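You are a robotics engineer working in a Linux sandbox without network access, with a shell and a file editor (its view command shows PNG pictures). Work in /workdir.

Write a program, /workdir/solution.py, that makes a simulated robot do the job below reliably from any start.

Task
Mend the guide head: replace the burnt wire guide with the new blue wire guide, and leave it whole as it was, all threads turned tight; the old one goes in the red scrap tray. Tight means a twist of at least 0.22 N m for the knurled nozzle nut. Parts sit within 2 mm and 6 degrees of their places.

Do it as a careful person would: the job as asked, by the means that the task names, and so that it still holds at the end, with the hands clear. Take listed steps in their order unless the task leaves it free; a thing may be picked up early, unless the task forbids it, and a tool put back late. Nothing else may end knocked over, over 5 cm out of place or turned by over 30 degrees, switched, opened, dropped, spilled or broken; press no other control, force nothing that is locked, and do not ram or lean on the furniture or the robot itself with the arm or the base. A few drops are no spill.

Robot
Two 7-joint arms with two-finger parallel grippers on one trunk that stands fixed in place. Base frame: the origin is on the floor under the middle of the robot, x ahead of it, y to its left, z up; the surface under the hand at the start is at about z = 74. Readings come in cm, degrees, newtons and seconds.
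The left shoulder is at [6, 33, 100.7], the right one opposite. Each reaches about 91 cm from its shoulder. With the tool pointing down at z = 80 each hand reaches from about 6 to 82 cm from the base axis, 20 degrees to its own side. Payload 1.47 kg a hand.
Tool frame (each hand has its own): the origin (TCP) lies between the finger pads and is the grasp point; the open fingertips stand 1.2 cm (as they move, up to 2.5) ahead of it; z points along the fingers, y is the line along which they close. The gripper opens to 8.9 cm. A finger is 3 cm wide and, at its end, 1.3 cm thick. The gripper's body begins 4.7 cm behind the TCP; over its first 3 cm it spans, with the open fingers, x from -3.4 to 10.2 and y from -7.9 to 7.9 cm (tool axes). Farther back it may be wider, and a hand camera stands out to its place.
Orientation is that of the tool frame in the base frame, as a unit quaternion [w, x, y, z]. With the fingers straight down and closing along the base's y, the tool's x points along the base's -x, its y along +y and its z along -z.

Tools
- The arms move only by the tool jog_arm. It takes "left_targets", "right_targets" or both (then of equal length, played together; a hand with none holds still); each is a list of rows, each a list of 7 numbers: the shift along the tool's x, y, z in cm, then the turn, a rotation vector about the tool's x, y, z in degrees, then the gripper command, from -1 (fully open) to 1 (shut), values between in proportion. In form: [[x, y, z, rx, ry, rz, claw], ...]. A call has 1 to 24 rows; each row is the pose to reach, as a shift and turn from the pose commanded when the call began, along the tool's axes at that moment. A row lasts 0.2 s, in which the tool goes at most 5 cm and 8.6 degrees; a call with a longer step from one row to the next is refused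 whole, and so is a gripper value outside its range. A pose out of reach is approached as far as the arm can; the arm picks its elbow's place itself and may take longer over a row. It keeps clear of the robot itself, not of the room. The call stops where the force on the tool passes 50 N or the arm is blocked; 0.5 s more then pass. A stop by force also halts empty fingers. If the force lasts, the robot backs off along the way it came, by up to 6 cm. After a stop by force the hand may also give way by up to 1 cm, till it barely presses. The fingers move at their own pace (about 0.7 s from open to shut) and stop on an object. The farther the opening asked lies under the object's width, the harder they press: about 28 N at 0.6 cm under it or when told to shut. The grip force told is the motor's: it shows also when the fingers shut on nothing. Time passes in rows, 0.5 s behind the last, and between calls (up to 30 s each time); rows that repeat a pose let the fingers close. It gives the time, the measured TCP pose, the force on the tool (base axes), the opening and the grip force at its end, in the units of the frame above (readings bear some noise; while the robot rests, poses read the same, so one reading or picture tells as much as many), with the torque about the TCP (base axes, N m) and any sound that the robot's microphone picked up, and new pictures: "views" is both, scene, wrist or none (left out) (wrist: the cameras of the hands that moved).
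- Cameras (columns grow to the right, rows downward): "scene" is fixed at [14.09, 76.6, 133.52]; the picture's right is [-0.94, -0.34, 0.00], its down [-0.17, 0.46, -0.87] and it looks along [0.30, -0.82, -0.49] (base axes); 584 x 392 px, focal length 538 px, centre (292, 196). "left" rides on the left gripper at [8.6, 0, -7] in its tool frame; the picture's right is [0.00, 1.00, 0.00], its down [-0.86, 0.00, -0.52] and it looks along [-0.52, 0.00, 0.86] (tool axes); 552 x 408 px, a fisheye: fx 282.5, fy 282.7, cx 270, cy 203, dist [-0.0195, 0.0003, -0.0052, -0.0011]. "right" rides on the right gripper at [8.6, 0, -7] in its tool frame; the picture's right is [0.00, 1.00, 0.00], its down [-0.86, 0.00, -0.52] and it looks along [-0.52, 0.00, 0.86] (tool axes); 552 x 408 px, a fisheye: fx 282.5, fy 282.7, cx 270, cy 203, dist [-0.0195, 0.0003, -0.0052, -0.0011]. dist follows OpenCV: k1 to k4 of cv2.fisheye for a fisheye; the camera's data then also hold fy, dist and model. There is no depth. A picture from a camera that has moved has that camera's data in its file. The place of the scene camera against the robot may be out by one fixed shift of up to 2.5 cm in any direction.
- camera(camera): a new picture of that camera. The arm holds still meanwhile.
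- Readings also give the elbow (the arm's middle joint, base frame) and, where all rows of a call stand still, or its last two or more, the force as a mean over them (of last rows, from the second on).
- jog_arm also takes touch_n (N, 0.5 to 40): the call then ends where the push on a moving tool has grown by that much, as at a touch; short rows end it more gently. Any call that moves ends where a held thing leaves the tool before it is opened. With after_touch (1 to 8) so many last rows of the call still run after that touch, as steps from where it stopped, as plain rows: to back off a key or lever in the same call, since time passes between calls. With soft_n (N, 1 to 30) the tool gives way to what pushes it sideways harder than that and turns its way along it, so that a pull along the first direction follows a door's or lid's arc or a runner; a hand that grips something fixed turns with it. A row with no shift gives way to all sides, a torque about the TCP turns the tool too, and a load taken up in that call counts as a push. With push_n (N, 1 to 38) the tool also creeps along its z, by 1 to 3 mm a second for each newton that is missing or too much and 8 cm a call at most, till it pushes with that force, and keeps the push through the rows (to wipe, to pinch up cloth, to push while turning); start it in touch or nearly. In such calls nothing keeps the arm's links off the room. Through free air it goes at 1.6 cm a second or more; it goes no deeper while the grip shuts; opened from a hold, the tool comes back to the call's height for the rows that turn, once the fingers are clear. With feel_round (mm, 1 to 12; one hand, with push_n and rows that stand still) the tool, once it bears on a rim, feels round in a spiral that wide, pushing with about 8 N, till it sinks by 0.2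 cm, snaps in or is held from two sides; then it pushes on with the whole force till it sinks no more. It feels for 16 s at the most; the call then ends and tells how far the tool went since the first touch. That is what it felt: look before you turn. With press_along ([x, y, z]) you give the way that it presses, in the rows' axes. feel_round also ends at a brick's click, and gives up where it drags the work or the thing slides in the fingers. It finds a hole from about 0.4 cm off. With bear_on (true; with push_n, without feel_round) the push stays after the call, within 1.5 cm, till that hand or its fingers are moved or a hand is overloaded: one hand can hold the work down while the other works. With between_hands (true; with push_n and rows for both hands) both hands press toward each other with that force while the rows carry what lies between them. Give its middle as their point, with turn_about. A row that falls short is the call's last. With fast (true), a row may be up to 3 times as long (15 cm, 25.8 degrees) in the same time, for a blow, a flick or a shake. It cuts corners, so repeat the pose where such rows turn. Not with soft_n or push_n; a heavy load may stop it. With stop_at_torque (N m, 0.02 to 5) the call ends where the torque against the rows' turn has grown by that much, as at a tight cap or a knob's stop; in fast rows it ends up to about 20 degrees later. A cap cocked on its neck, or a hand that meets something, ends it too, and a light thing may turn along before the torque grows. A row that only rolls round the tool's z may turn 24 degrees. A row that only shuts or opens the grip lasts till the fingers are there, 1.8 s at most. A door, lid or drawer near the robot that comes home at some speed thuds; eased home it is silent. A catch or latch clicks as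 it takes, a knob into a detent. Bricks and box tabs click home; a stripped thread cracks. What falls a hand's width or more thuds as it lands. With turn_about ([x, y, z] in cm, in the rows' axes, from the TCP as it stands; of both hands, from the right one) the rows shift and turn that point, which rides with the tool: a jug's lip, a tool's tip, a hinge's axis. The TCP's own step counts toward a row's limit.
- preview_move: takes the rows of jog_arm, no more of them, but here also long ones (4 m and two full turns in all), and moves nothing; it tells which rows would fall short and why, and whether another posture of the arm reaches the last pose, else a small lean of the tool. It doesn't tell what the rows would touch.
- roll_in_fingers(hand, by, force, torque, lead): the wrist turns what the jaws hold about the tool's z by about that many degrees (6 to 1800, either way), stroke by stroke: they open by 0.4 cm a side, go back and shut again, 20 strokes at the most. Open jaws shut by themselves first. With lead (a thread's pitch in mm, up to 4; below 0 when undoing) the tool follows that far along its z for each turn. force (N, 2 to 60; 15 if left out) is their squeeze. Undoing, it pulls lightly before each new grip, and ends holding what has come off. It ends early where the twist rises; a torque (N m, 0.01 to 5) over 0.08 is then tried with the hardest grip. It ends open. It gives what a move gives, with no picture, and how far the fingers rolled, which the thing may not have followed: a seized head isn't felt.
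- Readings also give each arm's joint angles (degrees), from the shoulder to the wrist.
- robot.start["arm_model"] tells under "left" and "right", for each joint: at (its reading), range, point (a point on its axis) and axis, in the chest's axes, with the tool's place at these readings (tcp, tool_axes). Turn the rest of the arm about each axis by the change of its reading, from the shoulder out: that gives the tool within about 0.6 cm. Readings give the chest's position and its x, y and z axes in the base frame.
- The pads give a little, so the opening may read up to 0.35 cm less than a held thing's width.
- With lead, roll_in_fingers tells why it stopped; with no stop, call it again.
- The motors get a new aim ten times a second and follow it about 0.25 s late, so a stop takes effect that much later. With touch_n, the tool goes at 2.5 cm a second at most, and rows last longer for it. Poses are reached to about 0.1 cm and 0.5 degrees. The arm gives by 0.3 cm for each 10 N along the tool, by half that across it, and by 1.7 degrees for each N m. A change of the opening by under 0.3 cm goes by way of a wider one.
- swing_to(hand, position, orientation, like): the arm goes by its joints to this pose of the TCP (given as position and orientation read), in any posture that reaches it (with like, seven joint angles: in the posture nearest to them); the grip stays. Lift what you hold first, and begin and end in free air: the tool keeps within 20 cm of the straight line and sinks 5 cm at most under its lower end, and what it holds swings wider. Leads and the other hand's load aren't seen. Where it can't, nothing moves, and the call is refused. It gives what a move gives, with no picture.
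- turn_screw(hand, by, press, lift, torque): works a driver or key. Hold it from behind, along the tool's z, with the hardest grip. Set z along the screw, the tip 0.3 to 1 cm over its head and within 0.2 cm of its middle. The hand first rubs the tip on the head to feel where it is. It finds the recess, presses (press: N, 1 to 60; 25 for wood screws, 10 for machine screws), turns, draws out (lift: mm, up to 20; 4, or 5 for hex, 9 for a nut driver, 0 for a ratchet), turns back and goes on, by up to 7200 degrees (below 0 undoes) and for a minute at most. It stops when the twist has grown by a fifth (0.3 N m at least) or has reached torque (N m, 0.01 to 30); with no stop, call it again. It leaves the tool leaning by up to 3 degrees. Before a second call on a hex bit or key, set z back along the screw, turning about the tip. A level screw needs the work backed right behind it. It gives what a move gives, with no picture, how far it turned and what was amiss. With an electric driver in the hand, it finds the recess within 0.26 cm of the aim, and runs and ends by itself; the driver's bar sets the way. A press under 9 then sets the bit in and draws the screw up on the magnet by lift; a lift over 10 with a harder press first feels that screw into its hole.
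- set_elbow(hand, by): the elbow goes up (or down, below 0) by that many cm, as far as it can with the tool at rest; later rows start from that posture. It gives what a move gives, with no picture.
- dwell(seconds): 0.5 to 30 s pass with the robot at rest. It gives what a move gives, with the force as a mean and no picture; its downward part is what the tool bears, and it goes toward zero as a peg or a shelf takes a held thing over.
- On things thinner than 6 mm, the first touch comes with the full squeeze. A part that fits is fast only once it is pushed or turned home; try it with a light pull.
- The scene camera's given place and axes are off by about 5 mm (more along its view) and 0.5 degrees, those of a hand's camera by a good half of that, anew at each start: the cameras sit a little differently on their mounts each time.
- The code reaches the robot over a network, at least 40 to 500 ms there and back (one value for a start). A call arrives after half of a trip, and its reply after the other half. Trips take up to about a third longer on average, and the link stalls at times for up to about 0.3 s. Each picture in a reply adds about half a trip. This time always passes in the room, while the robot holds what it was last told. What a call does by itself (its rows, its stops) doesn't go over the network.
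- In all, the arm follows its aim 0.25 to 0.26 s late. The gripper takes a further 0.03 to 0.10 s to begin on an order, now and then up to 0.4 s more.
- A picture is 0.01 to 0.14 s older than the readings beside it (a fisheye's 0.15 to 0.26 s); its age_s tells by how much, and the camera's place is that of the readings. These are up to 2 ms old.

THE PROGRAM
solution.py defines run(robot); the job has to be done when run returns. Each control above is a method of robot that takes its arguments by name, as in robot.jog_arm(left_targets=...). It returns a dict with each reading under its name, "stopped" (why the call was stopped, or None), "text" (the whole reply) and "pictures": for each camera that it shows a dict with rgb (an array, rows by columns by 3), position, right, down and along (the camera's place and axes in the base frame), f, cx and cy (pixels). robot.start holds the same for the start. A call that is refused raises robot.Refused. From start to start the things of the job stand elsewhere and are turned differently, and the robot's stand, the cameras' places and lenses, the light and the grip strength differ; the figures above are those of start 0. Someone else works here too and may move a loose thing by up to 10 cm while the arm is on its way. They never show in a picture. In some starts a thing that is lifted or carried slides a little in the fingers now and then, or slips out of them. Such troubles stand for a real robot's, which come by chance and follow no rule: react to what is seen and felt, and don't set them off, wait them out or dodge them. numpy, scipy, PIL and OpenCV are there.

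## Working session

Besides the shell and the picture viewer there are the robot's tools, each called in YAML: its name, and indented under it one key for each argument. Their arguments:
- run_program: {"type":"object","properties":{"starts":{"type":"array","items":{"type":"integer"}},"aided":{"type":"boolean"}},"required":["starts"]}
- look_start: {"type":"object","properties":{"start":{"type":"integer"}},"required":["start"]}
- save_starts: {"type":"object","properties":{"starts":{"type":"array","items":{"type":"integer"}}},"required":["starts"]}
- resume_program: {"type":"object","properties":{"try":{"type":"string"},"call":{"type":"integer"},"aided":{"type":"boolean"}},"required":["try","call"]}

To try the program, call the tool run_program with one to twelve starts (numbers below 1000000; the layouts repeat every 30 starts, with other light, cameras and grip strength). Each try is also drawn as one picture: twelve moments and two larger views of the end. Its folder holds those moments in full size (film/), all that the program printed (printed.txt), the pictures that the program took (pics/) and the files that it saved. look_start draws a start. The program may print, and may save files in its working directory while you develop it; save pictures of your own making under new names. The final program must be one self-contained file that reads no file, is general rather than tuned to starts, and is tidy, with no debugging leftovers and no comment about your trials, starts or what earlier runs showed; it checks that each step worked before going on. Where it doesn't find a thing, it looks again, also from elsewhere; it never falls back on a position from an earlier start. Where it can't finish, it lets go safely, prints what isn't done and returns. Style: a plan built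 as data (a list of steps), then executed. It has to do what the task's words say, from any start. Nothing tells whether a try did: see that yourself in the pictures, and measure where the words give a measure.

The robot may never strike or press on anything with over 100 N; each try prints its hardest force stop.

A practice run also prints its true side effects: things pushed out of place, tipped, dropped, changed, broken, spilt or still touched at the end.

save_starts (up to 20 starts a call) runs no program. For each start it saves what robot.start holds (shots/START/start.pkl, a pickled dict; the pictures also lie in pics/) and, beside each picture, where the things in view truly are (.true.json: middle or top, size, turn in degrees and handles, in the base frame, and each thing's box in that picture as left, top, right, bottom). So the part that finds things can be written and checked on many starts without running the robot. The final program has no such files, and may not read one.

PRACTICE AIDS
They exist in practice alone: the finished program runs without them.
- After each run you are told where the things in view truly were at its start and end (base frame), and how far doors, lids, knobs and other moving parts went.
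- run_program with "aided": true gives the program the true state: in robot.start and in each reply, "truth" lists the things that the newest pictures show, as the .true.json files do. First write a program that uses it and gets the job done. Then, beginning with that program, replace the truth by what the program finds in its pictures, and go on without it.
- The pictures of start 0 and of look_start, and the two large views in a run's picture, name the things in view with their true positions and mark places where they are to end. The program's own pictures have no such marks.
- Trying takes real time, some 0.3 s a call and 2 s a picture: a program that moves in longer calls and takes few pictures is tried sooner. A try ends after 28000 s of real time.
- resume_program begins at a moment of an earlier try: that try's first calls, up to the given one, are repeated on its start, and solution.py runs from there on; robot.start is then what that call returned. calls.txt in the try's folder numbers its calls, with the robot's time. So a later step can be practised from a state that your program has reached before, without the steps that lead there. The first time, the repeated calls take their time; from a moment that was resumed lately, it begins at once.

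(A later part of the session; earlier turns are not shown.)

```bash
cd /workdir; wc -l src/*.py; cat src/5_job.py
```

```text
  167 src/1_data.py
  308 src/2_vision.py
  243 src/3_arm.py
  323 src/4_map.py
  647 src/5_job.py
 1688 total


TIGHT_TORQUE = 0.22
FIRM_TORQUE = 0.30
STROKE = 240
# Scores of a part's fit in the pictures: enough where it is expected, clear there, and enough anywhere.
SEEN, CLEAR, SURE = 0.25, 0.32, 0.38


@dataclass
class Hold:
    """A part in the fingers: its pose in the tool frame and the opening that frees it."""
    part: Part
    local: Pose
    opening: float

    def pose(self, position, axes):
        return Pose(position + axes @ self.local.foot, axes @ self.local.axis)

    def points(self, stance):
        return surface_points(self.part, self.pose(stance.position, stance.axes))


class Job:
    """The steps of PLAN, and what is known about the scene while they run."""

    def __init__(self, robot):
        arms, centre = [Arm(robot, "right"), Arm(robot, "left")], np.array([45.0, 0.0, 75.0])
        board = np.vstack([centre] + [board_points(arm.first_view, centre) for arm in arms])
        self.arm, self.idle_arm = sorted(arms, key=lambda arm: -arm.share_in_reach(board))
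        self.calibrated = False
        self.head = Head(board.mean(axis=0), 0.0)
        self.tray = self.ground = self.hold = None
        self.stack = [OLD_GUIDE, RING, NOZZLE, NUT]
        self.loose = {}
        self.just_examined = set()
        self.placed = set()
        self.falls = Counter()
        self.views = []

    @property
    def board_z(self):
        return self.head.foot[2]

    # What is where

    def pose(self, part):
        """The part's pose; it is searched for if that is not known."""
        if part not in self.stack and part not in self.loose:
            self.locate(part)
        return self.head.seat(part) if part in self.stack else self.loose[part]

    def middle(self, part):
        return self.pose(part).at(part.height / 2)

    def forget(self, part):
        self.just_examined.clear()
        self.loose.pop(part, None)
        if part in self.stack:
            self.stack.remove(part)

    def in_head(self, part):
        """Whether the part is in its seat or, if it is the nut, anywhere on its thread."""
        distance = np.linalg.norm(self.pose(part).foot - self.head.seat(part).foot)
        return part in self.stack or (part is NUT and distance < 1.0)

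    def in_tray(self, point):
        if not self.tray:
            return False
        return (np.abs((point - self.tray[0]) @ turn_z(self.tray[1])) < (4.3, 3.3, 2.4)).all()

    def may_stay(self, part):
        """Whether a part that fell into its place is left there; if it can be, it is put in anew."""
        self.falls[part] += 1
        return self.falls[part] > 3 or not self.ways_to_take(part)

    def obstacles(self, *without):
        poses = {part: self.pose(part) for part in (*self.stack, *self.loose) if part not in without}
        return Obstacles(self.ground, self.head, self.tray, poses)

    def look_from(self, place, twist, height=24.0, pitch=0.0):
        """Takes a picture from high over `place`."""
        arm, z = self.arm, self.board_z + height
        self.mind_posture()
        if arm.position[2] < z - 1:
            self.rise(z)
        arm.set_opening(FULL_OPENING)
        arm.move(arm.within_reach(arm.over(np.r_[place[:2], z], twist, pitch)), tolerance=None)
        return arm.look()

    def look_round(self, place):
        twists = sorted((45, 130, 215, 300), reverse=bool(self.arm.twist(self.arm.stance) > 180))
        return [self.look_from(place, twist) for twist in twists]

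    def find_head(self):
        """Looks for the head where it should be, then all over the bench."""
        places = [np.array([x, y, self.board_z]) for x in (38, 58) for y in (0, -25, 25)]
        for place in [self.head.foot] + places:
            quality, head = spot_head(self.look_from(place, 45), place, 22)
            if quality > 0.45:
                return head
        raise Trouble("the guide head is not in sight")

    def track_head(self, view):
        """Follows a small shift of the head."""
        head, _, agreeing = adjust_head(self.head, [view], self.arm.mount, HEAD_MARKS, False)
        if agreeing < 4:
            raise Trouble("the head is not where it was")
        if np.linalg.norm(head.foot - self.head.foot) > 0.07:
            self.head = head

    def calibrate(self, head, views):
        """Measures the camera's mount and the board's height and colour on the head."""
        arm, marks = self.arm, HEAD_MARKS + [ORIFICE] * (NOZZLE in self.stack)
        near_views = [self.look_from(head.foot, twist, 18.5, pitch)
                      for twist, pitch in ((190, -20), (110, 0), (45, 20))]
        head, mount, agreeing = adjust_head(head, views + near_views, arm.mount, marks, True)
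        if agreeing < 25:
            raise Trouble("the head cannot be made out")
        arm.mount, arm.board_colour, self.calibrated = mount, views[0].balance(), True
        for view in views:
            view.board_colour = arm.board_colour
        return head

    def search_views(self):
        """Sets of views to search in: those of the survey, then new ones from rings round the head."""
        yield self.views
        for radius, angle in product((16, 30), (90, 270, 0, 180)):
            yield self.look_round(self.head.point(radius * heading(angle) * (0.6, 1, 1)))

    def locate(self, part):
        """Searches for a part by colour and shape, and makes sure of its pose from nearby."""
        if not self.views:
            self.survey()
        rejected = []
        for views in self.search_views():
            fits = [(*free_fit(part, place, self.clearest(part, place, views), 40, 2), place)
                    for place in likely_places(part, views, self.obstacles(), 8)
                    if all(np.linalg.norm(place - other) > 2.5 for other in rejected)]
            for quality, guess, place in sorted(fits, key=lambda fit: -fit[0]):
                if quality > SEEN:
                    near_views = self.examine(part, guess.at(part.height / 2))
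                    if near_views:
                        self.ground = Ground(self.views + near_views, self.head, self.tray, self.loose)
                        return
                    rejected.append(place)
        if NUT in self.loose:
            self.uncover()
        raise Trouble(f"the {part.name} is not in sight")

    def uncover(self):
        """Moves the nut to another place, since a smaller part may have fallen into it."""
        pose, grasp = self.pose(NUT), self.best_grasp(NUT)
        self.take(NUT, grasp)
        self.loose[NUT] = pose  # Keeps its old place clear.
        self.park(grasp.put_pitch, grasp.leaves_upright)

    def examine(self, part, middle, laid_along=UP):
        """Records the part if near views show it at about `middle`, and then returns these views.

        If it lies and its two ends look alike, the way in which it was laid down decides.
        """
        views = self.look_closely(middle)
        for _ in range(3):
            quality, pose = free_fit(part, middle, views, 25, 6)
            before, middle = middle, pose.at(part.height / 2)
            if np.linalg.norm(middle - before) < 0.8:
                break
        faint = part in (OLD_GUIDE, NEW_GUIDE) and self.in_tray(middle)  # Both look reddish there.
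        borne = self.obstacles(part).bears(surface_points(part, pose))
        if quality < (SEEN if faint else SURE) or not borne:
            return []
        if abs(pose.tilt - 90) < 20 and pose.axis @ laid_along < -0.7:
            turned = Pose(pose.at(part.height), -pose.axis)
            pose = turned if score(part, turned, views)[0] > 0.85 * quality else pose
        self.record(part, pose)
        self.just_examined.add(part)
        return views

    @staticmethod
    def clearest(part, place, views):
        """The three views that show most of the part's colour at `place`."""
        patch = level_grid(place, part.radius, 0.2)
        return sorted(views, key=lambda view: -view.sample(view.likeness(part.colour), patch).mean())[:3]

    def look_closely(self, place):
        """Pictures of `place` from a hand's breadth above it, from three sides."""
        arm, views = self.arm, []
        self.mind_posture()
        for twist in sorted((50, 170, 290), reverse=bool(arm.twist(arm.stance) > 180)):
            stance = arm.within_reach(arm.over(place + 9 * UP, twist))
            gap = self.obstacles().hand_gap(stance, arm.opening, 1.5)
            self.travel(stance.shifted(max(1.5 - gap, 0) * UP), tolerance=None)
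            views.append(arm.look())
        return views

    def record(self, part, pose):
        """Notes a part's pose, set right if it sits in the head or stands on level ground."""
        level = self.ground.level[self.ground.cells(pose.foot)]
        if pose.tilt < 5 and np.linalg.norm(pose.foot - self.head.seat(part).foot) < 0.25:
            self.stack.append(part)
        elif pose.tilt < 10 and abs(pose.foot[2] - level) < 0.3:
            self.loose[part] = Pose(np.r_[pose.at(part.height / 2)[:2], level], UP)
        else:
            self.loose[part] = pose

    def sight(self, part, pose, view, reach, least=SEEN):
        """The pose in which `view` shows a part that should be near `pose`."""
        quality, seen = slide_fit(part, pose, [view], LEVEL, reach)
        if quality < CLEAR and part in self.just_examined:
            return pose  # Three near views count for more than a poor one.
        if quality < least:
            self.forget(part)
            raise Trouble(f"the {part.name} is not where it was")
        return seen

    def check_seat(self, part, view, redo=None):
        seat = self.head.seat(part)
        quality, seen = slide_fit(part, seat, [view], LEVEL, 0.8)
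        if quality < SEEN or np.linalg.norm(seen.foot - seat.foot) > 0.2:
            self.forget(part)
            raise Trouble(f"the {part.name} does not sit in its place", redo)

    # Moving, taking and putting

    def rise(self, z):
        """Goes straight up, gently at first."""
        arm = self.arm
        start, lift = arm.stance, min(z - arm.position[2], 2.5)
        if lift > 0.5 and arm.feel_to(start.shifted(lift * UP), 0.3, 7):
            raise Trouble("something holds the hand down")
        arm.move(start.at_height(z), tolerance=None)

    def mind_posture(self):
        """Brings a contorted arm back to its plain posture; the hand goes high up for it."""
        if self.arm.contorted:
            self.rise(self.board_z + 33)
            self.arm.swing_elbow_up()

    def travel(self, goal, tolerance=0.3):
        """Goes up as far as the way needs, across, and gently down to `goal`."""
        arm, obstacles = self.arm, self.obstacles()
        start, goal = arm.stance, arm.unwound(goal)
        across = np.linalg.norm((goal.position - start.position)[:2])
        if across > 0.5 or np.abs(goal.axes - start.axes).max() > 0.1:
            z = max(start.position[2], goal.position[2])
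            for share in np.linspace(0, 1, 40):
                stance = arm.within_reach(start.toward(goal, share).at_height(z))
                lowest = hand_points(arm.opening)[0] @ stance.axes.T + stance.position
                if self.hold:
                    lowest = np.vstack([lowest, self.hold.points(stance)])
                z += max(0, 1.0 - obstacles.hand_gap(stance, arm.opening, 1.0),
                         1.3 - obstacles.gap(lowest, 1.0), self.board_z + 3.8 - lowest[:, 2].min())
            self.rise(z)
            arm.move(goal.at_height(z), tolerance=None)
        if arm.feel_to(goal, 0.5):
            raise Trouble("the hand touched something on its way down")
        if tolerance:
            arm.move(goal, tolerance)

    def take(self, part, grasp):
        """Grips a part, looking again from just above it and once more before the fingers shut."""
        arm, pose = self.arm, self.pose(part)
        self.views = []
        self.mind_posture()
        arm.set_opening(grasp.opening)
        self.travel(grasp.stance.shifted(5 * UP))
        view = arm.look()
        if part in self.stack:
            self.track_head(view)
        seen = self.sight(part, pose, view, 1.5)
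        if np.linalg.norm(seen.foot - pose.foot) > 0.7:
            self.forget(part)
            raise Trouble(f"the {part.name} has moved")
        stance = grasp.stance.shifted(seen.foot - pose.foot)
        arm.move(stance.shifted(5 * UP), tolerance=0.1)
        if arm.feel_to(stance, 0.25):
            if arm.position[2] - stance.position[2] > 0.3:
                self.forget(part)
                raise Trouble(f"the fingers touched something beside the {part.name}")
            stance = stance.at_height(arm.position[2] + 0.12)
        pose, seen = seen, self.sight(part, seen, arm.look(), 0.2, least=SEEN / 2)
        arm.move(stance.shifted(seen.foot - pose.foot), tolerance=0.05)
        self.forget(part)
        self.placed.discard(part)
        arm.grip(min(grasp.width, part.width), grasp.width)
        local = Pose((seen.foot - arm.position) @ arm.axes, seen.axis @ arm.axes)
        if abs(local.axis[1]) < 0.15:
            local.axis = unit(local.axis * (1, 0, 1))
        local.foot[1] -= local.at(part.height / 2)[1]
        self.hold = Hold(part, local, grasp.opening)

    def ways_to_take(self, part):
        if self.in_tray(self.middle(part)):
            self.pose(OLD_GUIDE)  # It may lie there too, so its place has to be known.
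        arm, pose, obstacles = self.arm, self.pose(part), self.obstacles(part)
        return grasps(part, pose, arm, obstacles) or grasps(part, pose, arm, obstacles, skew=True)

    def best_grasp(self, part):
        """The best way to take a part; if need be, its neighbours are moved or it is pulled clear first."""
        options = self.ways_to_take(part)
        for other in [other for other in self.loose if other is not part]:
            if not options and np.linalg.norm(self.middle(other) - self.middle(part)) < 7:
                for grasp in self.ways_to_take(other)[:1]:
                    self.shift(other, grasp)
                    options = self.ways_to_take(part)
        if not options and self.drag(part):
            options = self.ways_to_take(part)
        if not options:
            self.forget(part)
            raise OutOfReach(f"the fingers cannot get at the {part.name}")
        return options[0]

    def drag(self, part):
        """Pulls a part out of a tight spot under the fingertips; tells whether there was room for that."""
        arm = self.arm
        stance, shift = next(drags(part, self.pose(part), arm, self.obstacles(part)), (None, None))
        if stance:
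            self.mind_posture()
            arm.set_opening(0)
            self.travel(stance.shifted(UP), tolerance=0.1)
            self.forget(part)
            self.views = []
            if arm.feel_to(stance.shifted(-0.6 * UP), 0.1, 2):
                arm.feel_to(arm.stance.shifted(-0.2 * UP), 0.2, 12)
                arm.feel_to(arm.stance.shifted(shift), 0.2, 12)
            self.rise(arm.position[2] + 4)
        return bool(stance)

    def shift(self, part, grasp):
        """Brings a part to a free place."""
        self.take(part, grasp)
        self.park(grasp.put_pitch, grasp.leaves_upright)

    def held_pose(self, view):
        """The pose of the held part, allowing for a slide down the fingers."""
        arm, hold = self.arm, self.hold
        expected = hold.pose(arm.position, arm.axes)
        _, pose = slide_fit(hold.part, Pose(expected.foot - 0.3 * UP, expected.axis), [view], [UP], 0.5)
        hold.local.foot = (pose.foot - arm.position) @ arm.axes
        return pose

    def put_stances(self, place, pitches, obstacles):
        """Stances that rest the held part on `place`, the best first."""
        arm, hold, found = self.arm, self.hold, []
        for pitch in pitches:
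            for yaw in arm.yaw_for(place, 50) + np.arange(0, 360, 15):
                stance = Stance(np.zeros(3), yaw, pitch)
                middle = hold.pose(stance.position, stance.axes).at(hold.part.height / 2)
                fingertips = hand_points(hold.opening)[0] @ stance.axes[2]
                lowest = min(hold.points(stance)[:, 2].min(), fingertips.min() - 0.1)
                stance = stance.shifted(place - (middle[0], middle[1], lowest))
                if arm.reaches(stance):
                    room = obstacles.room(stance, hold.opening)
                    turn = abs(arm.twist(stance) - arm.twist(arm.stance))
                    found += [(turn / 200 + abs(pitch) / 20 - 2 * room, stance)] if room >= 0.5 else []
        return [stance for _, stance in sorted(found, key=lambda entry: entry[0])]

    def put(self, stance, play):
        """Lowers the held part till it bears, within `play` of `stance`, and lets go.

        With no play, it is let go at `stance` whether it bears or not.
        """
        arm, hold = self.arm, self.hold
        self.travel(stance.shifted((play + 0.3) * UP))
        if not arm.feel_to(stance.shifted(-play * UP), 0.12, 3) and play:
            raise Trouble(f"the {hold.part.name} found nothing to stand on")
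        self.release()
        self.rise(arm.position[2] + 4)
        return hold.pose(stance.position, stance.axes)

    def release(self):
        self.arm.set_opening(self.hold.opening)
        self.hold, self.views = None, []

    def park(self, pitch, upright=True):
        """Sets the held part down on a free place; lying, it is laid so that it can be stood up."""
        arm, hold, obstacles = self.arm, self.hold, self.obstacles()

        def stances():
            for place in islice(obstacles.free_places(arm, self.head), 25):
                yield from self.put_stances(place, [pitch], obstacles)

        def handy(stance):
            following = grasps(hold.part, hold.pose(stance.position, stance.axes), arm, obstacles)
            return following and following[0].leaves_upright and following[0].cost < 8

        stance = next(stances() if upright else chain(filter(handy, stances()), stances()), None)
        if not stance:
            raise Trouble(f"there is no free place for the {hold.part.name}")
        pose = self.put(stance, 1.0)
        if upright and pitch == 0 and pose.tilt < 3:
            self.record(hold.part, pose)
        else:
            self.examine(hold.part, pose.at(hold.part.height / 2), pose.axis)

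    def tray_stance(self):
        """A stance that brings the held part into the tray, and its height over the tray's floor.

        The part goes onto the middle of the floor if the hand has room and reach for that.
        """
        if not self.tray:
            raise Trouble("the red tray is not in sight")
        obstacles, middle = self.obstacles(), self.tray[0] + 0.2 * UP
        offsets = sorted(level_grid(np.zeros(3), 1.5, 1.5).reshape(-1, 3), key=np.linalg.norm)
        for height, offset in product((0, 1, 2, 3), offsets):
            stances = self.put_stances(middle + offset + height * UP, range(-55, 31, 5), obstacles)
            if stances:
                return stances[0], height
        raise OutOfReach("the red tray is out of reach")

    def take_upright(self, part):
        """Grips a part from straight above; one that lies or stands badly is first stood up."""
        for _ in range(5):
            grasp, pose = self.best_grasp(part), self.pose(part)
            if pose.tilt == 0 and grasp.stance.pitch == 0 and grasp.leaves_upright:
                return self.take(part, grasp)
            self.shift(part, grasp)
        raise Trouble(f"the {part.name} cannot be stood up")

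    def stroke_ends(self):
        """The yaws between which the wrist turns the nut, the lower one first."""
        return sorted(self.arm.yaw_for(self.head.foot, twist) for twist in (50, 50 + STROKE))

    def regrip_nut(self, yaw, z):
        """Lets go of the nut, turns the hand to `yaw` over the head's axis and grips it again."""
        arm = self.arm
        if abs(arm.stance.yaw - yaw) < 10 and np.linalg.norm((arm.position - self.head.foot)[:2]) < 0.2:
            return
        arm.set_opening(NUT.width + 1.2)
        arm.roll(arm.stance.yaw - yaw, 20)
        arm.move(Stance(np.r_[self.head.foot[:2], z], yaw), tolerance=0.04)
        arm.grip(NUT.width, NUT.width)

    def nut_grip_z(self):
        return self.head.seat(NUT).foot[2] + NUT.grip_height + fingertip_reach(NUT.width)

    def take_nut(self):
        """Grips the nut at whatever height it sits on its thread."""
        lift = self.pose(NUT).foot[2] - self.head.seat(NUT).foot[2]
        stance = self.arm.over(np.r_[self.head.foot[:2], self.nut_grip_z() + lift])
        self.take(NUT, Grasp(stance, NUT.width + 1.6, NUT.width, 0, True, 0))

    def twist_home(self):
        """Twists the seated nut on in small steps; gives the highest torque that it bore at rest.

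        Single readings chatter, so the torque is the mean of all readings of two steps.
        """
        arm, readings, torque = self.arm, [], 0.0
        self.regrip_nut(self.stroke_ends()[1], self.nut_grip_z())
        for _ in range(20):
            arm.roll(4, 2)
            for _ in range(8):
                arm.jog(np.zeros((2, 6)))
                readings.append(arm.read("torque")[2])
            torque = max(torque, sum(readings[-16:]) / 16)
            if torque >= FIRM_TORQUE:
                break
        return torque

    # The steps

    def survey(self):
        """Looks at the head and everything round it afresh."""
        arm = self.arm
        if not self.calibrated:
            self.idle_arm.rest()
        head = self.find_head()
        if not arm.reaches(arm.over(head.foot + 15 * UP)):
            raise OutOfReach("the head is out of reach")
        views = self.look_round(head.foot)
        if self.calibrated:
            head, _, agreeing = adjust_head(head, views, arm.mount, HEAD_MARKS, False)
            if agreeing < 10:
                raise Trouble("the head cannot be made out")
        else:
            head = self.calibrate(head, views)
        self.head, self.views = head, views
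        self.tray = next(filter(None, (find_tray(some, head.foot) for some in self.search_views())), None)
        for part, pose in list(self.loose.items()):
            if max(score(part, pose, [view], blur=1)[0] for view in views) < CLEAR:
                self.forget(part)
        self.ground = Ground(views, head, self.tray, self.loose)

    def unscrew(self, nut):
        """Turns the nut until a light pull lifts it; it stays in the fingers."""
        arm = self.arm
        if not self.in_head(nut):
            return
        seated = nut in self.stack
        self.take_nut()
        if not seated:  # A nut caught on the start of the thread is freed by turning it on a little first.
            self.regrip_nut(self.stroke_ends()[0] + 60, arm.position[2])
            arm.roll(60, 15, THREAD_PITCH)
        for stroke in range(10):
            self.regrip_nut(self.stroke_ends()[0], self.nut_grip_z() + 0.1 * min(stroke, 4))
            if arm.roll(-STROKE, 15, THREAD_PITCH):
                raise Trouble("the nut does not turn")
            if not arm.feel_to(arm.stance.shifted(0.7 * UP), 0.1):
                self.hold.local.foot[:2] = 0
                return
        raise Trouble("the nut does not come off")

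    def set_aside(self, part):
        """Takes a part off the head and stands it on the board."""
        if self.hold:
            return self.park(0)
        if part is NUT and self.in_head(NUT):
            raise Trouble("the nut is back on its thread", redo=("unscrew", NUT))
        if np.linalg.norm((self.pose(part).foot - self.head.foot)[:2]) < 12:
            self.shift(part, self.best_grasp(part))

    def scrap(self, part):
        """Lays the part on the floor of the red tray."""
        arm = self.arm
        if self.in_tray(self.middle(part)) and (part in self.placed or self.may_stay(part)):
            return
        self.take(part, self.best_grasp(part))
        self.hold.opening = min(self.hold.opening, arm.held_width + 1.0)
        for _ in range(3):
            stance, height = self.tray_stance()
            self.travel(stance.shifted(9 * UP))
            view = arm.look()
            if shows_tray(view, self.tray):
                break
            self.tray = find_tray([view], self.head.foot)
        else:
            raise Trouble("the red tray does not stay in place")
        self.loose[part] = self.put(stance, 0 if height else 1.5)
        if not shows_tray(arm.look(), self.tray):
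            self.forget(part)
            raise Trouble(f"the {part.name} is not in the tray")
        self.placed.add(part)

    def fit(self, part):
        """Puts a part into the head, down to its seat."""
        arm = self.arm
        if self.in_head(part) and (part in self.placed or part is NUT or self.may_stay(part)):
            return
        self.take_upright(part)
        hold = self.hold
        yaw = self.stroke_ends()[1] if part is NUT else arm.yaw_for(self.head.foot, 50)

        def over_seat(height):
            axes = Stance(self.head.foot, yaw).axes
            return Stance(self.head.seat(part).foot + height * UP - axes @ hold.local.foot, yaw)

        top = max([HEAD_BLOCKS[-1][2]] + [below.seat_height + below.height for below in self.stack])
        self.travel(arm.within_reach(over_seat(top - part.seat_height + 2.5).shifted(3.5 * heading(yaw))))
        view = arm.look()
        self.track_head(view)
        for below in self.stack[-1:]:
            self.check_seat(below, view, redo=("fit", below))
        self.held_pose(view)
        self.travel(over_seat(top - part.seat_height + 0.8), tolerance=0.05)
        self.held_pose(arm.look())
        if not arm.feel_to(over_seat(part.entry_depth + 0.25), 0.15):
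            arm.move(over_seat(part.entry_depth + 0.25), tolerance=0.025)
            arm.feel_to(over_seat(-0.4), 0.1)
        depth = self.head.seat(part).foot[2] + (0.65 if part is NUT else 0.2)
        if self.held_pose(arm.look()).foot[2] > depth:
            arm.jog(np.zeros((2, 6)), push_n=8, feel_round=3)
            if self.held_pose(arm.look()).foot[2] > depth:
                raise Trouble(f"the {part.name} does not go in")
        if part is not NUT:
            self.release()
            self.stack.append(part)
            self.placed.add(part)
            self.rise(arm.position[2] + 4)
            self.check_seat(part, arm.look())

    def tighten(self, nut):
        """Runs the nut down and twists it till it is firm, or twice found tight; checks how it sits."""
        arm, torques = self.arm, [0.0, 0.0]
        if not self.hold:
            if not self.in_head(nut):
                raise Trouble("the nut is not on the head", redo=("fit", nut))
            self.take_nut()
        for stroke in range(10):
            self.regrip_nut(self.stroke_ends()[1], self.nut_grip_z() + 0.1 * max(4 - stroke, 0))
            if arm.roll(STROKE, 15, THREAD_PITCH, stop_at_torque=0.12):
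                torques = sorted([*torques, self.twist_home()])
            if torques[-1] >= FIRM_TORQUE or torques[-2] >= TIGHT_TORQUE:
                break
        self.release()
        self.stack.append(nut)
        self.rise(arm.position[2] + 6)
        view = arm.look()
        self.track_head(view)
        self.check_seat(nut, view, redo=("unscrew", nut))
        if torques[-1] < TIGHT_TORQUE:
            raise Trouble("the nut does not get tight")
        print(f"The nut bears {torques[-1]:.2f} N m.")

    # After trouble, and at the end

    def let_go(self):
        """Sets down what the hand still holds: on a free place, or else right below."""
        arm = self.arm
        if self.hold and arm.held_width:
            with suppress(Trouble):
                self.park(arm.stance.pitch)
        if self.hold and arm.held_width:
            arm.feel_to(arm.stance.at_height(self.board_z), 0.3, 3)
            self.release()
        self.hold = None

    def withdraw(self):
        """Empties the hand and takes it up, clear of the work."""
        self.let_go()
        self.rise(max(self.arm.position[2], self.board_z + 24))
        self.arm.set_opening(FULL_OPENING)

    def recover(self, trouble):
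        self.withdraw()
        if isinstance(trouble, OutOfReach):
            self.arm, self.idle_arm, self.calibrated = self.idle_arm, self.arm, False
        self.survey()


def describe(step):
    return " ".join([step[0].replace("_", " ")] + [part.name for part in step[1:]])


def run(robot):
    job, index, trouble, troubles = Job(robot), 0, None, Counter()
    while index < len(PLAN) and max(troubles.values(), default=0) < 8 and troubles.total() < 30:
        action, *parts = PLAN[index]
        try:
            if trouble:
                job.recover(trouble)
            getattr(job, action)(*parts)
            index, trouble = index + 1, None
        except (Trouble, robot.Refused) as error:
            trouble, report = error, f"{describe(PLAN[index])}: {error}"
            print(report)
            troubles[report] += 1
            if getattr(trouble, "redo", None):
                index = PLAN.index(trouble.redo)
    try:
        job.withdraw()
    except (Trouble, robot.Refused) as error:
        print(f"withdraw: {error}")
    if index < len(PLAN):
        print("Not done:", "; ".join(describe(step) for step in PLAN[index:]))
    else:
        print("Done: the new guide is in the head and the burnt one in the tray.")
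```

```bash
cd /workdir; ls runs | tail -8; cat runs/037_start28/printed.txt | head -80; echo ------; cat runs/037_start3/printed.txt | head -60
```

```text
036_start15
036_start16
037_start11
037_start14
037_start19
037_start22
037_start28
037_start3
set aside nozzle nut: the part left the fingers
set aside jet nozzle: the part left the fingers
set aside retaining ring: the part left the fingers
fit retaining ring: the part left the fingers
fit jet nozzle: the part left the fingers
fit nozzle nut: the part left the fingers
The nut bears 0.32 N m.
scrap burnt wire guide: the burnt wire guide is not in sight
scrap burnt wire guide: the burnt wire guide is not in sight
scrap burnt wire guide: the burnt wire guide is not in sight
Done: the new guide is in the head and the burnt one in the tray.
------
survey: the head is out of reach
set aside retaining ring: the part left the fingers
scrap burnt wire guide: the part left the fingers
fit blue wire guide: the part left the fingers
fit retaining ring: the part left the fingers
fit nozzle nut: the part left the fingers
fit nozzle nut: the fingers cannot get at the nozzle nut
fit nozzle nut: the head is out of reach
fit nozzle nut: the fingers cannot get at the nozzle nut
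fit nozzle nut: the head is out of reach
fit nozzle nut: the fingers cannot get at the nozzle nut
fit nozzle nut: the head is out of reach
fit nozzle nut: the fingers cannot get at the nozzle nut
fit nozzle nut: the head is out of reach
fit nozzle nut: the fingers cannot get at the nozzle nut
fit nozzle nut: the head is out of reach
fit nozzle nut: the fingers cannot get at the nozzle nut
fit nozzle nut: the head is out of reach
fit nozzle nut: the fingers cannot get at the nozzle nut
fit nozzle nut: the head is out of reach
fit nozzle nut: the fingers cannot get at the nozzle nut
Not done: fit nozzle nut; tighten nozzle nut; scrap burnt wire guide
```

```bash
cd /workdir; cat src/1_data.py; cat src/3_arm.py
```

```text
"""Replaces the burnt wire guide of the guide head with the new blue one.

Lengths are in cm and angles in degrees. A part's pose is the middle of its foot and the
direction of its axis, both in the base frame.
"""
from collections import Counter
from contextlib import suppress
from dataclasses import dataclass
from functools import cached_property, lru_cache
from itertools import chain, islice, product

import cv2
import numpy as np
from scipy import ndimage
from scipy.optimize import least_squares
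from scipy.spatial.transform import Rotation

UP = np.array([0.0, 0.0, 1.0])
LEVEL = np.eye(3)[:2]

# Colours as (mean, spread) of log brightness against the board, log red/green, log blue/green.
COLOURS = {
    "board": ((0.0, -0.15, 0.12), (0.45, 0.06, 0.06)),
    "bench": ((0.05, -0.12, -0.13), (0.45, 0.06, 0.06)),
    "red": ((-0.7, 1.0, 0.0), (0.7, 0.3, 0.2)),
    "black": ((-1.2, -0.03, 0.07), (0.45, 0.12, 0.1)),
    "white": ((0.3, 0.0, -0.03), (0.4, 0.05, 0.05)),
    "brass": ((0.1, 0.16, -0.6), (0.7, 0.12, 0.22)),
    "steel": ((0.1, -0.03, 0.02), (0.6, 0.08, 0.08)),
    "blue": ((-0.35, -0.35, 0.55), (0.5, 0.18, 0.15)),
    "burnt": ((-0.85, 0.3, -0.2), (0.45, 0.16, 0.12)),
}


@dataclass(eq=False)
class Part:
    """A turned part.

    `outline` runs from the foot outward and up, as (radius, height, colour of the next face).
    Standing, the part is gripped where it is `width` wide, with the fingertips `grip_height`
    over its foot. In the head its foot is `seat_height` over the board, and on the way there it
    has to be on the axis from `entry_depth` above.
    """
    name: str
    outline: tuple
    colour: str
    width: float
    grip_height: float
    seat_height: float
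    entry_depth: float

    @property
    def height(self):
        return max(z for _, z, _ in self.outline)

    @property
    def radius(self):
        return max(r for r, _, _ in self.outline)

    @property
    def shoulder(self):
        """The number of the outline's highest corner at which the part is `width` wide."""
        return max(index for index, (r, _, _) in enumerate(self.outline) if abs(2 * r - self.width) < 0.12)

    @property
    def tipping_angle(self):
        return np.degrees(np.arctan2(self.outline[1][0], self.height / 2))

    @cached_property
    def section(self):
        """The solid's half section as a mask in steps of 0.02 cm, with an empty border."""
        mask = np.zeros((160, 130), np.uint8)
        corners = np.array([(r / 0.02, z / 0.02 + 2) for r, z, _ in self.outline])
        cv2.fillPoly(mask, [corners.round().astype(np.int32)], 1)
        return cv2.erode(mask, np.ones((5, 5), np.uint8)) > 0


def guide_outline(body, band):
    return ((0, 0, body), (0.68, 0, body), (0.68, 1.4, body), (1.0, 1.4, body), (1.0, 1.7, body),
            (0.66, 1.7, body), (0.66, 2.06, band), (0.66, 2.8, body), (0.4, 2.9, band),
            (0, 2.9, None))


NUT = Part("nozzle nut",
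           ((1.87, 0, "black"), (2.2, 0, "black"), (2.2, 2.46, "black"), (1.26, 2.46, "black"),
            (1.26, 2.3, "black"), (1.87, 2.3, "black")),
           "black", width=4.5, grip_height=0.35, seat_height=7.0, entry_depth=2.2)
NOZZLE = Part("jet nozzle",
              ((0.75, 0, "white"), (1.6, 0, "white"), (1.6, 0.28, "white"), (1.2, 0.28, "white"),
               (1.2, 1.7, "white"), (0.55, 2.8, "white"), (0.27, 2.8, None), (0.27, 1.0, None)),
              "white", width=2.4, grip_height=0.5, seat_height=8.9, entry_depth=0.4)
RING = Part("retaining ring",
            ((1.05, 0, "brass"), (1.6, 0, "brass"), (1.6, 1.1, "brass"), (0.7, 1.1, None),
             (0.7, 0.35, "brass"), (1.05, 0.35, None)),
            "brass", width=3.2, grip_height=0.2, seat_height=7.8, entry_depth=1.5)
OLD_GUIDE = Part("burnt wire guide", guide_outline("burnt", "burnt"),
                 "burnt", width=1.3, grip_height=1.9, seat_height=6.4, entry_depth=1.4)
NEW_GUIDE = Part("blue wire guide", guide_outline("steel", "blue"),
                 "blue", width=1.3, grip_height=1.9, seat_height=6.4, entry_depth=1.4)

# Round marks of the head: place from the middle of its foot, and (radius, shade) outward.
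SCREW = ((0.2, 0.0), (0.46, 1.0), (0.68, 0.1))
HOLE = ((0.27, 0.0), (0.5, 1.0))
HEAD_MARKS = (
    [(np.array([3.8 * a, 5.31 * b, 1.44]), SCREW) for a in (-1, 1) for b in (-1, 1)]
    + [(np.array([2.1 * a, 2.6 * b, 6.21]), HOLE) for a in (-1, 1) for b in (-1, 1)])
ORIFICE = (np.array([0.0, 0.0, 11.7]), ((0.3, 0.0), (0.52, 1.0)))
# Blocks that make up the head: half width, half length, height.
HEAD_BLOCKS = ((5.0, 6.5, 1.3), (3.6, 4.1, 2.1), (1.1, 6.1, 5.0), (3.0, 3.5, 6.2), (1.5, 1.5, 7.8))

PLAN = [
    ("survey",),
    ("locate", NEW_GUIDE),
    ("unscrew", NUT),
    ("set_aside", NUT),
    ("set_aside", NOZZLE),
    ("set_aside", RING),
    ("scrap", OLD_GUIDE),
    ("fit", NEW_GUIDE),
    ("fit", RING),
    ("fit", NOZZLE),
    ("fit", NUT),
    ("tighten", NUT),
    ("scrap", OLD_GUIDE),  # Again, only if it has had to make way for a part that fell into the tray.
]


class Trouble(Exception):
    """A step went wrong. It is tried again, or the plan goes back to the step `redo`."""

    def __init__(self, reason, redo=None):
        super().__init__(reason)
        self.redo = redo


class OutOfReach(Trouble):
    """The working arm cannot do a step; the other arm takes over."""


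def unit(vector):
    return vector / np.linalg.norm(vector, axis=-1, keepdims=True)


def turn_z(angle):
    cos, sin = np.cos(np.radians(angle)), np.sin(np.radians(angle))
    return np.array([[cos, -sin, 0], [sin, cos, 0], [0, 0, 1]])


def angle_between(a, b):
    return np.degrees(np.arccos(np.clip(a @ b, -1, 1)))


@dataclass
class Pose:
    foot: np.ndarray
    axis: np.ndarray

    def at(self, height):
        return self.foot + height * self.axis

    @property
    def tilt(self):
        return angle_between(self.axis, UP)

    @property
    def bearing(self):
        return np.degrees(np.arctan2(self.axis[1], self.axis[0]))


FULL_OPENING = 8.9
THREAD_PITCH = 0.15
UPPER_ARM, FOREARM = 29.8, 36.5
LONGEST_STRETCH = 64.5
FARTHEST_ACROSS = 26.0


def fingertip_reach(opening):
    """How far the fingertips stand ahead of the TCP."""
    return np.interp(opening, (0, 2, 3.2, 4.4, 5.5, 7, 8.9), (2.45, 2.52, 2.48, 2.36, 2.2, 1.87, 1.2))


def heading(yaw):
    return turn_z(yaw)[:, 0]


@dataclass
class Stance:
    """A tool pose with the fingers closing level.

    The camera looks toward `yaw`; a positive `pitch` swings the fingers that way and the camera down.
    """
    position: np.ndarray
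    yaw: float
    pitch: float = 0.0

    @cached_property
    def axes(self):
        cos, sin = np.cos(np.radians(self.pitch)), np.sin(np.radians(self.pitch))
        return turn_z(self.yaw) @ np.array([[-cos, 0, sin], [0, 1, 0], [-sin, 0, -cos]])

    @property
    def wrist(self):
        return self.position - 24.7 * self.axes[:, 2]

    def shifted(self, shift):
        return Stance(self.position + shift, self.yaw, self.pitch)

    def at_height(self, z):
        return self.shifted((z - self.position[2]) * UP)

    def toward(self, other, share):
        return Stance(self.position + share * (other.position - self.position),
                      self.yaw + share * (other.yaw - self.yaw),
                      self.pitch + share * (other.pitch - self.pitch))


class Arm:
    """One arm with its gripper and camera."""

    def __init__(self, robot, side):
        self.robot = robot
        self.side = side
        self.sign = 1 if side == "left" else -1
        self.shoulder = np.array([6.0, 33.0 * self.sign, 100.7])
        self.reading = robot.start
        self.opening = FULL_OPENING
        self.held_width = None
        self.guard = {}
        self.first_view = View(robot.start["pictures"][side], self.position, np.zeros(6))
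        offset = self.first_view.picture["position"] - self.position
        self.mount = np.r_[self.first_view.given_axes @ offset, 0, 0, 0]
        self.first_view.place(self.mount)
        self.board_colour = self.first_view.balance()

    def read(self, name):
        return np.array(self.reading[f"{self.side}_{name}"], float)

    @property
    def position(self):
        return self.read("position")

    @property
    def axes(self):
        return Rotation.from_quat(np.roll(self.read("orientation"), -1)).as_matrix()

    @property
    def stance(self):
        """The measured pose, with the yaw counted through the wrist's own turn."""
        _, across, along = self.axes.T
        yaw = np.degrees(np.arctan2(-across[0], across[1]))
        pitch = np.degrees(np.arctan2(along @ heading(yaw), -along[2]))
        by_wrist = self.yaw_for(self.position, self.read("joint angles")[-1] + 180)
        return Stance(self.position, yaw + 360 * round((by_wrist - yaw) / 360), pitch)

    def yaw_for(self, position, twist):
        """The yaw at which the wrist is `twist` degrees into its range of one full turn."""
        x, y, _ = position - self.shoulder
        return np.degrees(np.arctan2(y, x)) + self.sign * twist

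    def twist(self, stance):
        return self.sign * (stance.yaw - self.yaw_for(stance.position, 0)) % 360

    def over(self, position, twist=50, pitch=0.0):
        return Stance(position, self.yaw_for(position, twist), pitch)

    def span(self, stance):
        """The way from the shoulder to the wrist's middle, which lies beside the tool's z."""
        along, span = stance.axes[:, 2], stance.wrist - self.shoulder
        return span - 7.6 * unit(span - (span @ along) * along)

    def stretch(self, stance):
        return np.linalg.norm(self.span(stance))

    def bend(self, stance):
        """How far the tool hangs down from the forearm's line; near 0 the wrist flips over."""
        span, stretch, along = self.span(stance), self.stretch(stance), stance.axes[:, 2]
        droop = np.arccos((FOREARM ** 2 + stretch ** 2 - UPPER_ARM ** 2) / (2 * FOREARM * stretch))
        outward = np.arctan2(along @ unit(span * (1, 1, 0)), -along[2])
        return np.degrees(np.arccos(-span[2] / stretch) - droop - outward)

    def overreach(self, stance):
        """How far the hand stands in the space of the other arm."""
        return max(0, *(-self.sign * y - FARTHEST_ACROSS for _, y, _ in (stance.position, stance.wrist)))

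    def reaches(self, stance):
        """Whether the hand can come down to a stance from above, clear of the robot's body."""
        stretches = [self.stretch(stance.shifted(lift * UP)) for lift in (0, 6)]
        return (min(stretches) > 18 and max(stretches) < LONGEST_STRETCH and self.bend(stance) > 10
                and stance.wrist[0] > 15 and 25 < self.twist(stance) < 325 and not self.overreach(stance))

    def share_in_reach(self, points):
        distances = np.linalg.norm((points - self.shoulder)[:, :2], axis=1)
        return np.mean((distances > 28) & (distances < 70))

    def within_reach(self, stance):
        """The stance, drawn toward the shoulder as far as needed."""
        stance = stance.shifted((0, self.sign * self.overreach(stance), 0))
        inward = unit((self.shoulder - stance.position) * (1, 1, 0))
        for _ in range(6):
            stance = stance.shifted(max(self.stretch(stance) - LONGEST_STRETCH, 0) * inward)
        return stance

    def jog(self, rows, views="none", **options):
        """Plays rows of shift and turn; tells whether the hand met something."""
        claw = 1 - 2 * self.opening / FULL_OPENING
        targets = {f"{self.side}_targets": [[*map(float, row), float(claw)] for row in rows]}
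        self.reading = self.robot.jog_arm(**targets, views=views, **options)
        stop = self.reading["stopped"] or ""
        lost = "left the tool" in stop
        if self.held_width and (lost or self.read("width") < self.held_width - 0.3):
            self.reading = self.robot.dwell(seconds=2)
            self.held_width = float(self.read("width")) if self.read("width") > 0.5 else None
            raise Trouble(f"the part {'shifted in' if self.held_width else 'left'} the fingers")
        if lost:  # The late report of a loss that the opening has already shown.
            return self.jog(rows, views, **options)
        return bool(stop)

    def look(self):
        self.jog(np.zeros((1, 6)), views="wrist")
        return View(self.reading["pictures"][self.side], self.position, self.mount, self.board_colour)

    def set_opening(self, opening):
        self.held_width = None
        if opening != self.opening:
            self.opening = min(opening, FULL_OPENING)
            self.jog(np.zeros((1, 6)))

    def grip(self, narrowest, widest):
        """Shuts the fingers and checks the width of what they hold."""
        before = self.opening
        self.set_opening(0)
        self.jog(np.zeros((2, 6)))
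        if not narrowest - 0.35 < self.read("width") < widest + 0.25:
            self.set_opening(before)
            raise Trouble("the fingers did not close on the part")
        self.held_width = float(self.read("width"))

    def unwound(self, stance):
        """The same pose with its yaw inside the wrist's range."""
        return Stance(stance.position, self.yaw_for(stance.position, self.twist(stance)), stance.pitch)

    def rows_to(self, goal, step):
        """The first rows of the straight way to `goal`, and whether they are all of it."""
        start, axes, goal = self.stance, self.axes, self.unwound(goal)
        error = Rotation.from_matrix(start.axes.T @ axes).as_rotvec()
        turn = np.hypot(goal.yaw - start.yaw, goal.pitch - start.pitch) + np.degrees(np.linalg.norm(error))
        count = int(max(np.linalg.norm(goal.position - start.position) / step, turn / 8)) + 1
        rows = []
        for share in np.arange(1, min(count, 22) + 1) / count:
            stance = self.within_reach(start.toward(goal, share))
            turned = Rotation.from_matrix(axes.T @ stance.axes) * Rotation.from_rotvec(error * (1 - share))
            rows.append([*(stance.position - start.position) @ axes, *turned.as_rotvec(degrees=True)])
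        return rows, count <= 22

    def feel_to(self, goal, step=0.15, force=4):
        """Moves slowly toward `goal`; tells whether something was touched on the way."""
        for _ in range(20):
            rows, complete = self.rows_to(goal, step)
            if self.jog(rows, touch_n=force):
                return True
            if complete:
                break
        return False

    def move(self, goal, tolerance=0.6):
        """Moves through free air and checks the arrival, unless `tolerance` is None.

        Once the arm has met something, it goes slowly and stops at a light touch.
        """
        for _ in range(6):
            rows, complete = self.rows_to(goal, 3.0)
            if self.jog(rows + rows[-1:], **self.guard):
                self.guard = {"touch_n": 12}
                raise Trouble("the arm met something on its way")
            if complete:
                break
        if tolerance is None:
            return
        for _ in range(4):
            if np.linalg.norm(self.position - goal.position) < tolerance:
                break
            rows, _ = self.rows_to(goal, 1.0)
            self.jog(rows + rows[-1:], **self.guard)
        turned = Rotation.from_matrix(self.axes.T @ goal.axes).magnitude()
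        if np.linalg.norm(self.position - goal.position) > 0.6 or np.degrees(turned) > 4:
            raise Trouble("the arm fell short of its goal")

    def roll(self, angle, step, lead=0.0, **options):
        """Turns the tool about its z, following a thread of pitch `lead`."""
        angles = np.linspace(0, angle, int(np.ceil(abs(angle) / step)) + 1)[1:]
        return self.jog([[0, 0, lead * turned / 360, 0, 0, turned] for turned in angles], **options)

    @property
    def contorted(self):
        """Whether the elbow has wandered far aside or the wrist has flipped over."""
        joints = self.read("joint angles")
        return abs(joints[2]) > 50 or abs(joints[4]) > 100 or joints[5] < 0

    def swing_elbow_up(self):
        """Swings to the posture with the elbow over the line from shoulder to wrist."""
        twist = np.clip(self.twist(self.stance), 45, 300)
        goal = self.within_reach(self.over(self.position, twist))
        orientation = np.roll(Rotation.from_matrix(goal.axes).as_quat(), 1)
        joints = np.array([self.yaw_for(goal.position, 0), 0, 0, 100, 0, 80, twist - 180])
        with suppress(self.robot.Refused):
            self.reading = self.robot.swing_to(hand=self.side, position=goal.position.tolist(),
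                                               orientation=orientation.tolist(), like=joints.tolist())

    def rest(self):
        self.move(self.over(np.array([26.0, 52.0 * self.sign, 110.0])), tolerance=None)
```

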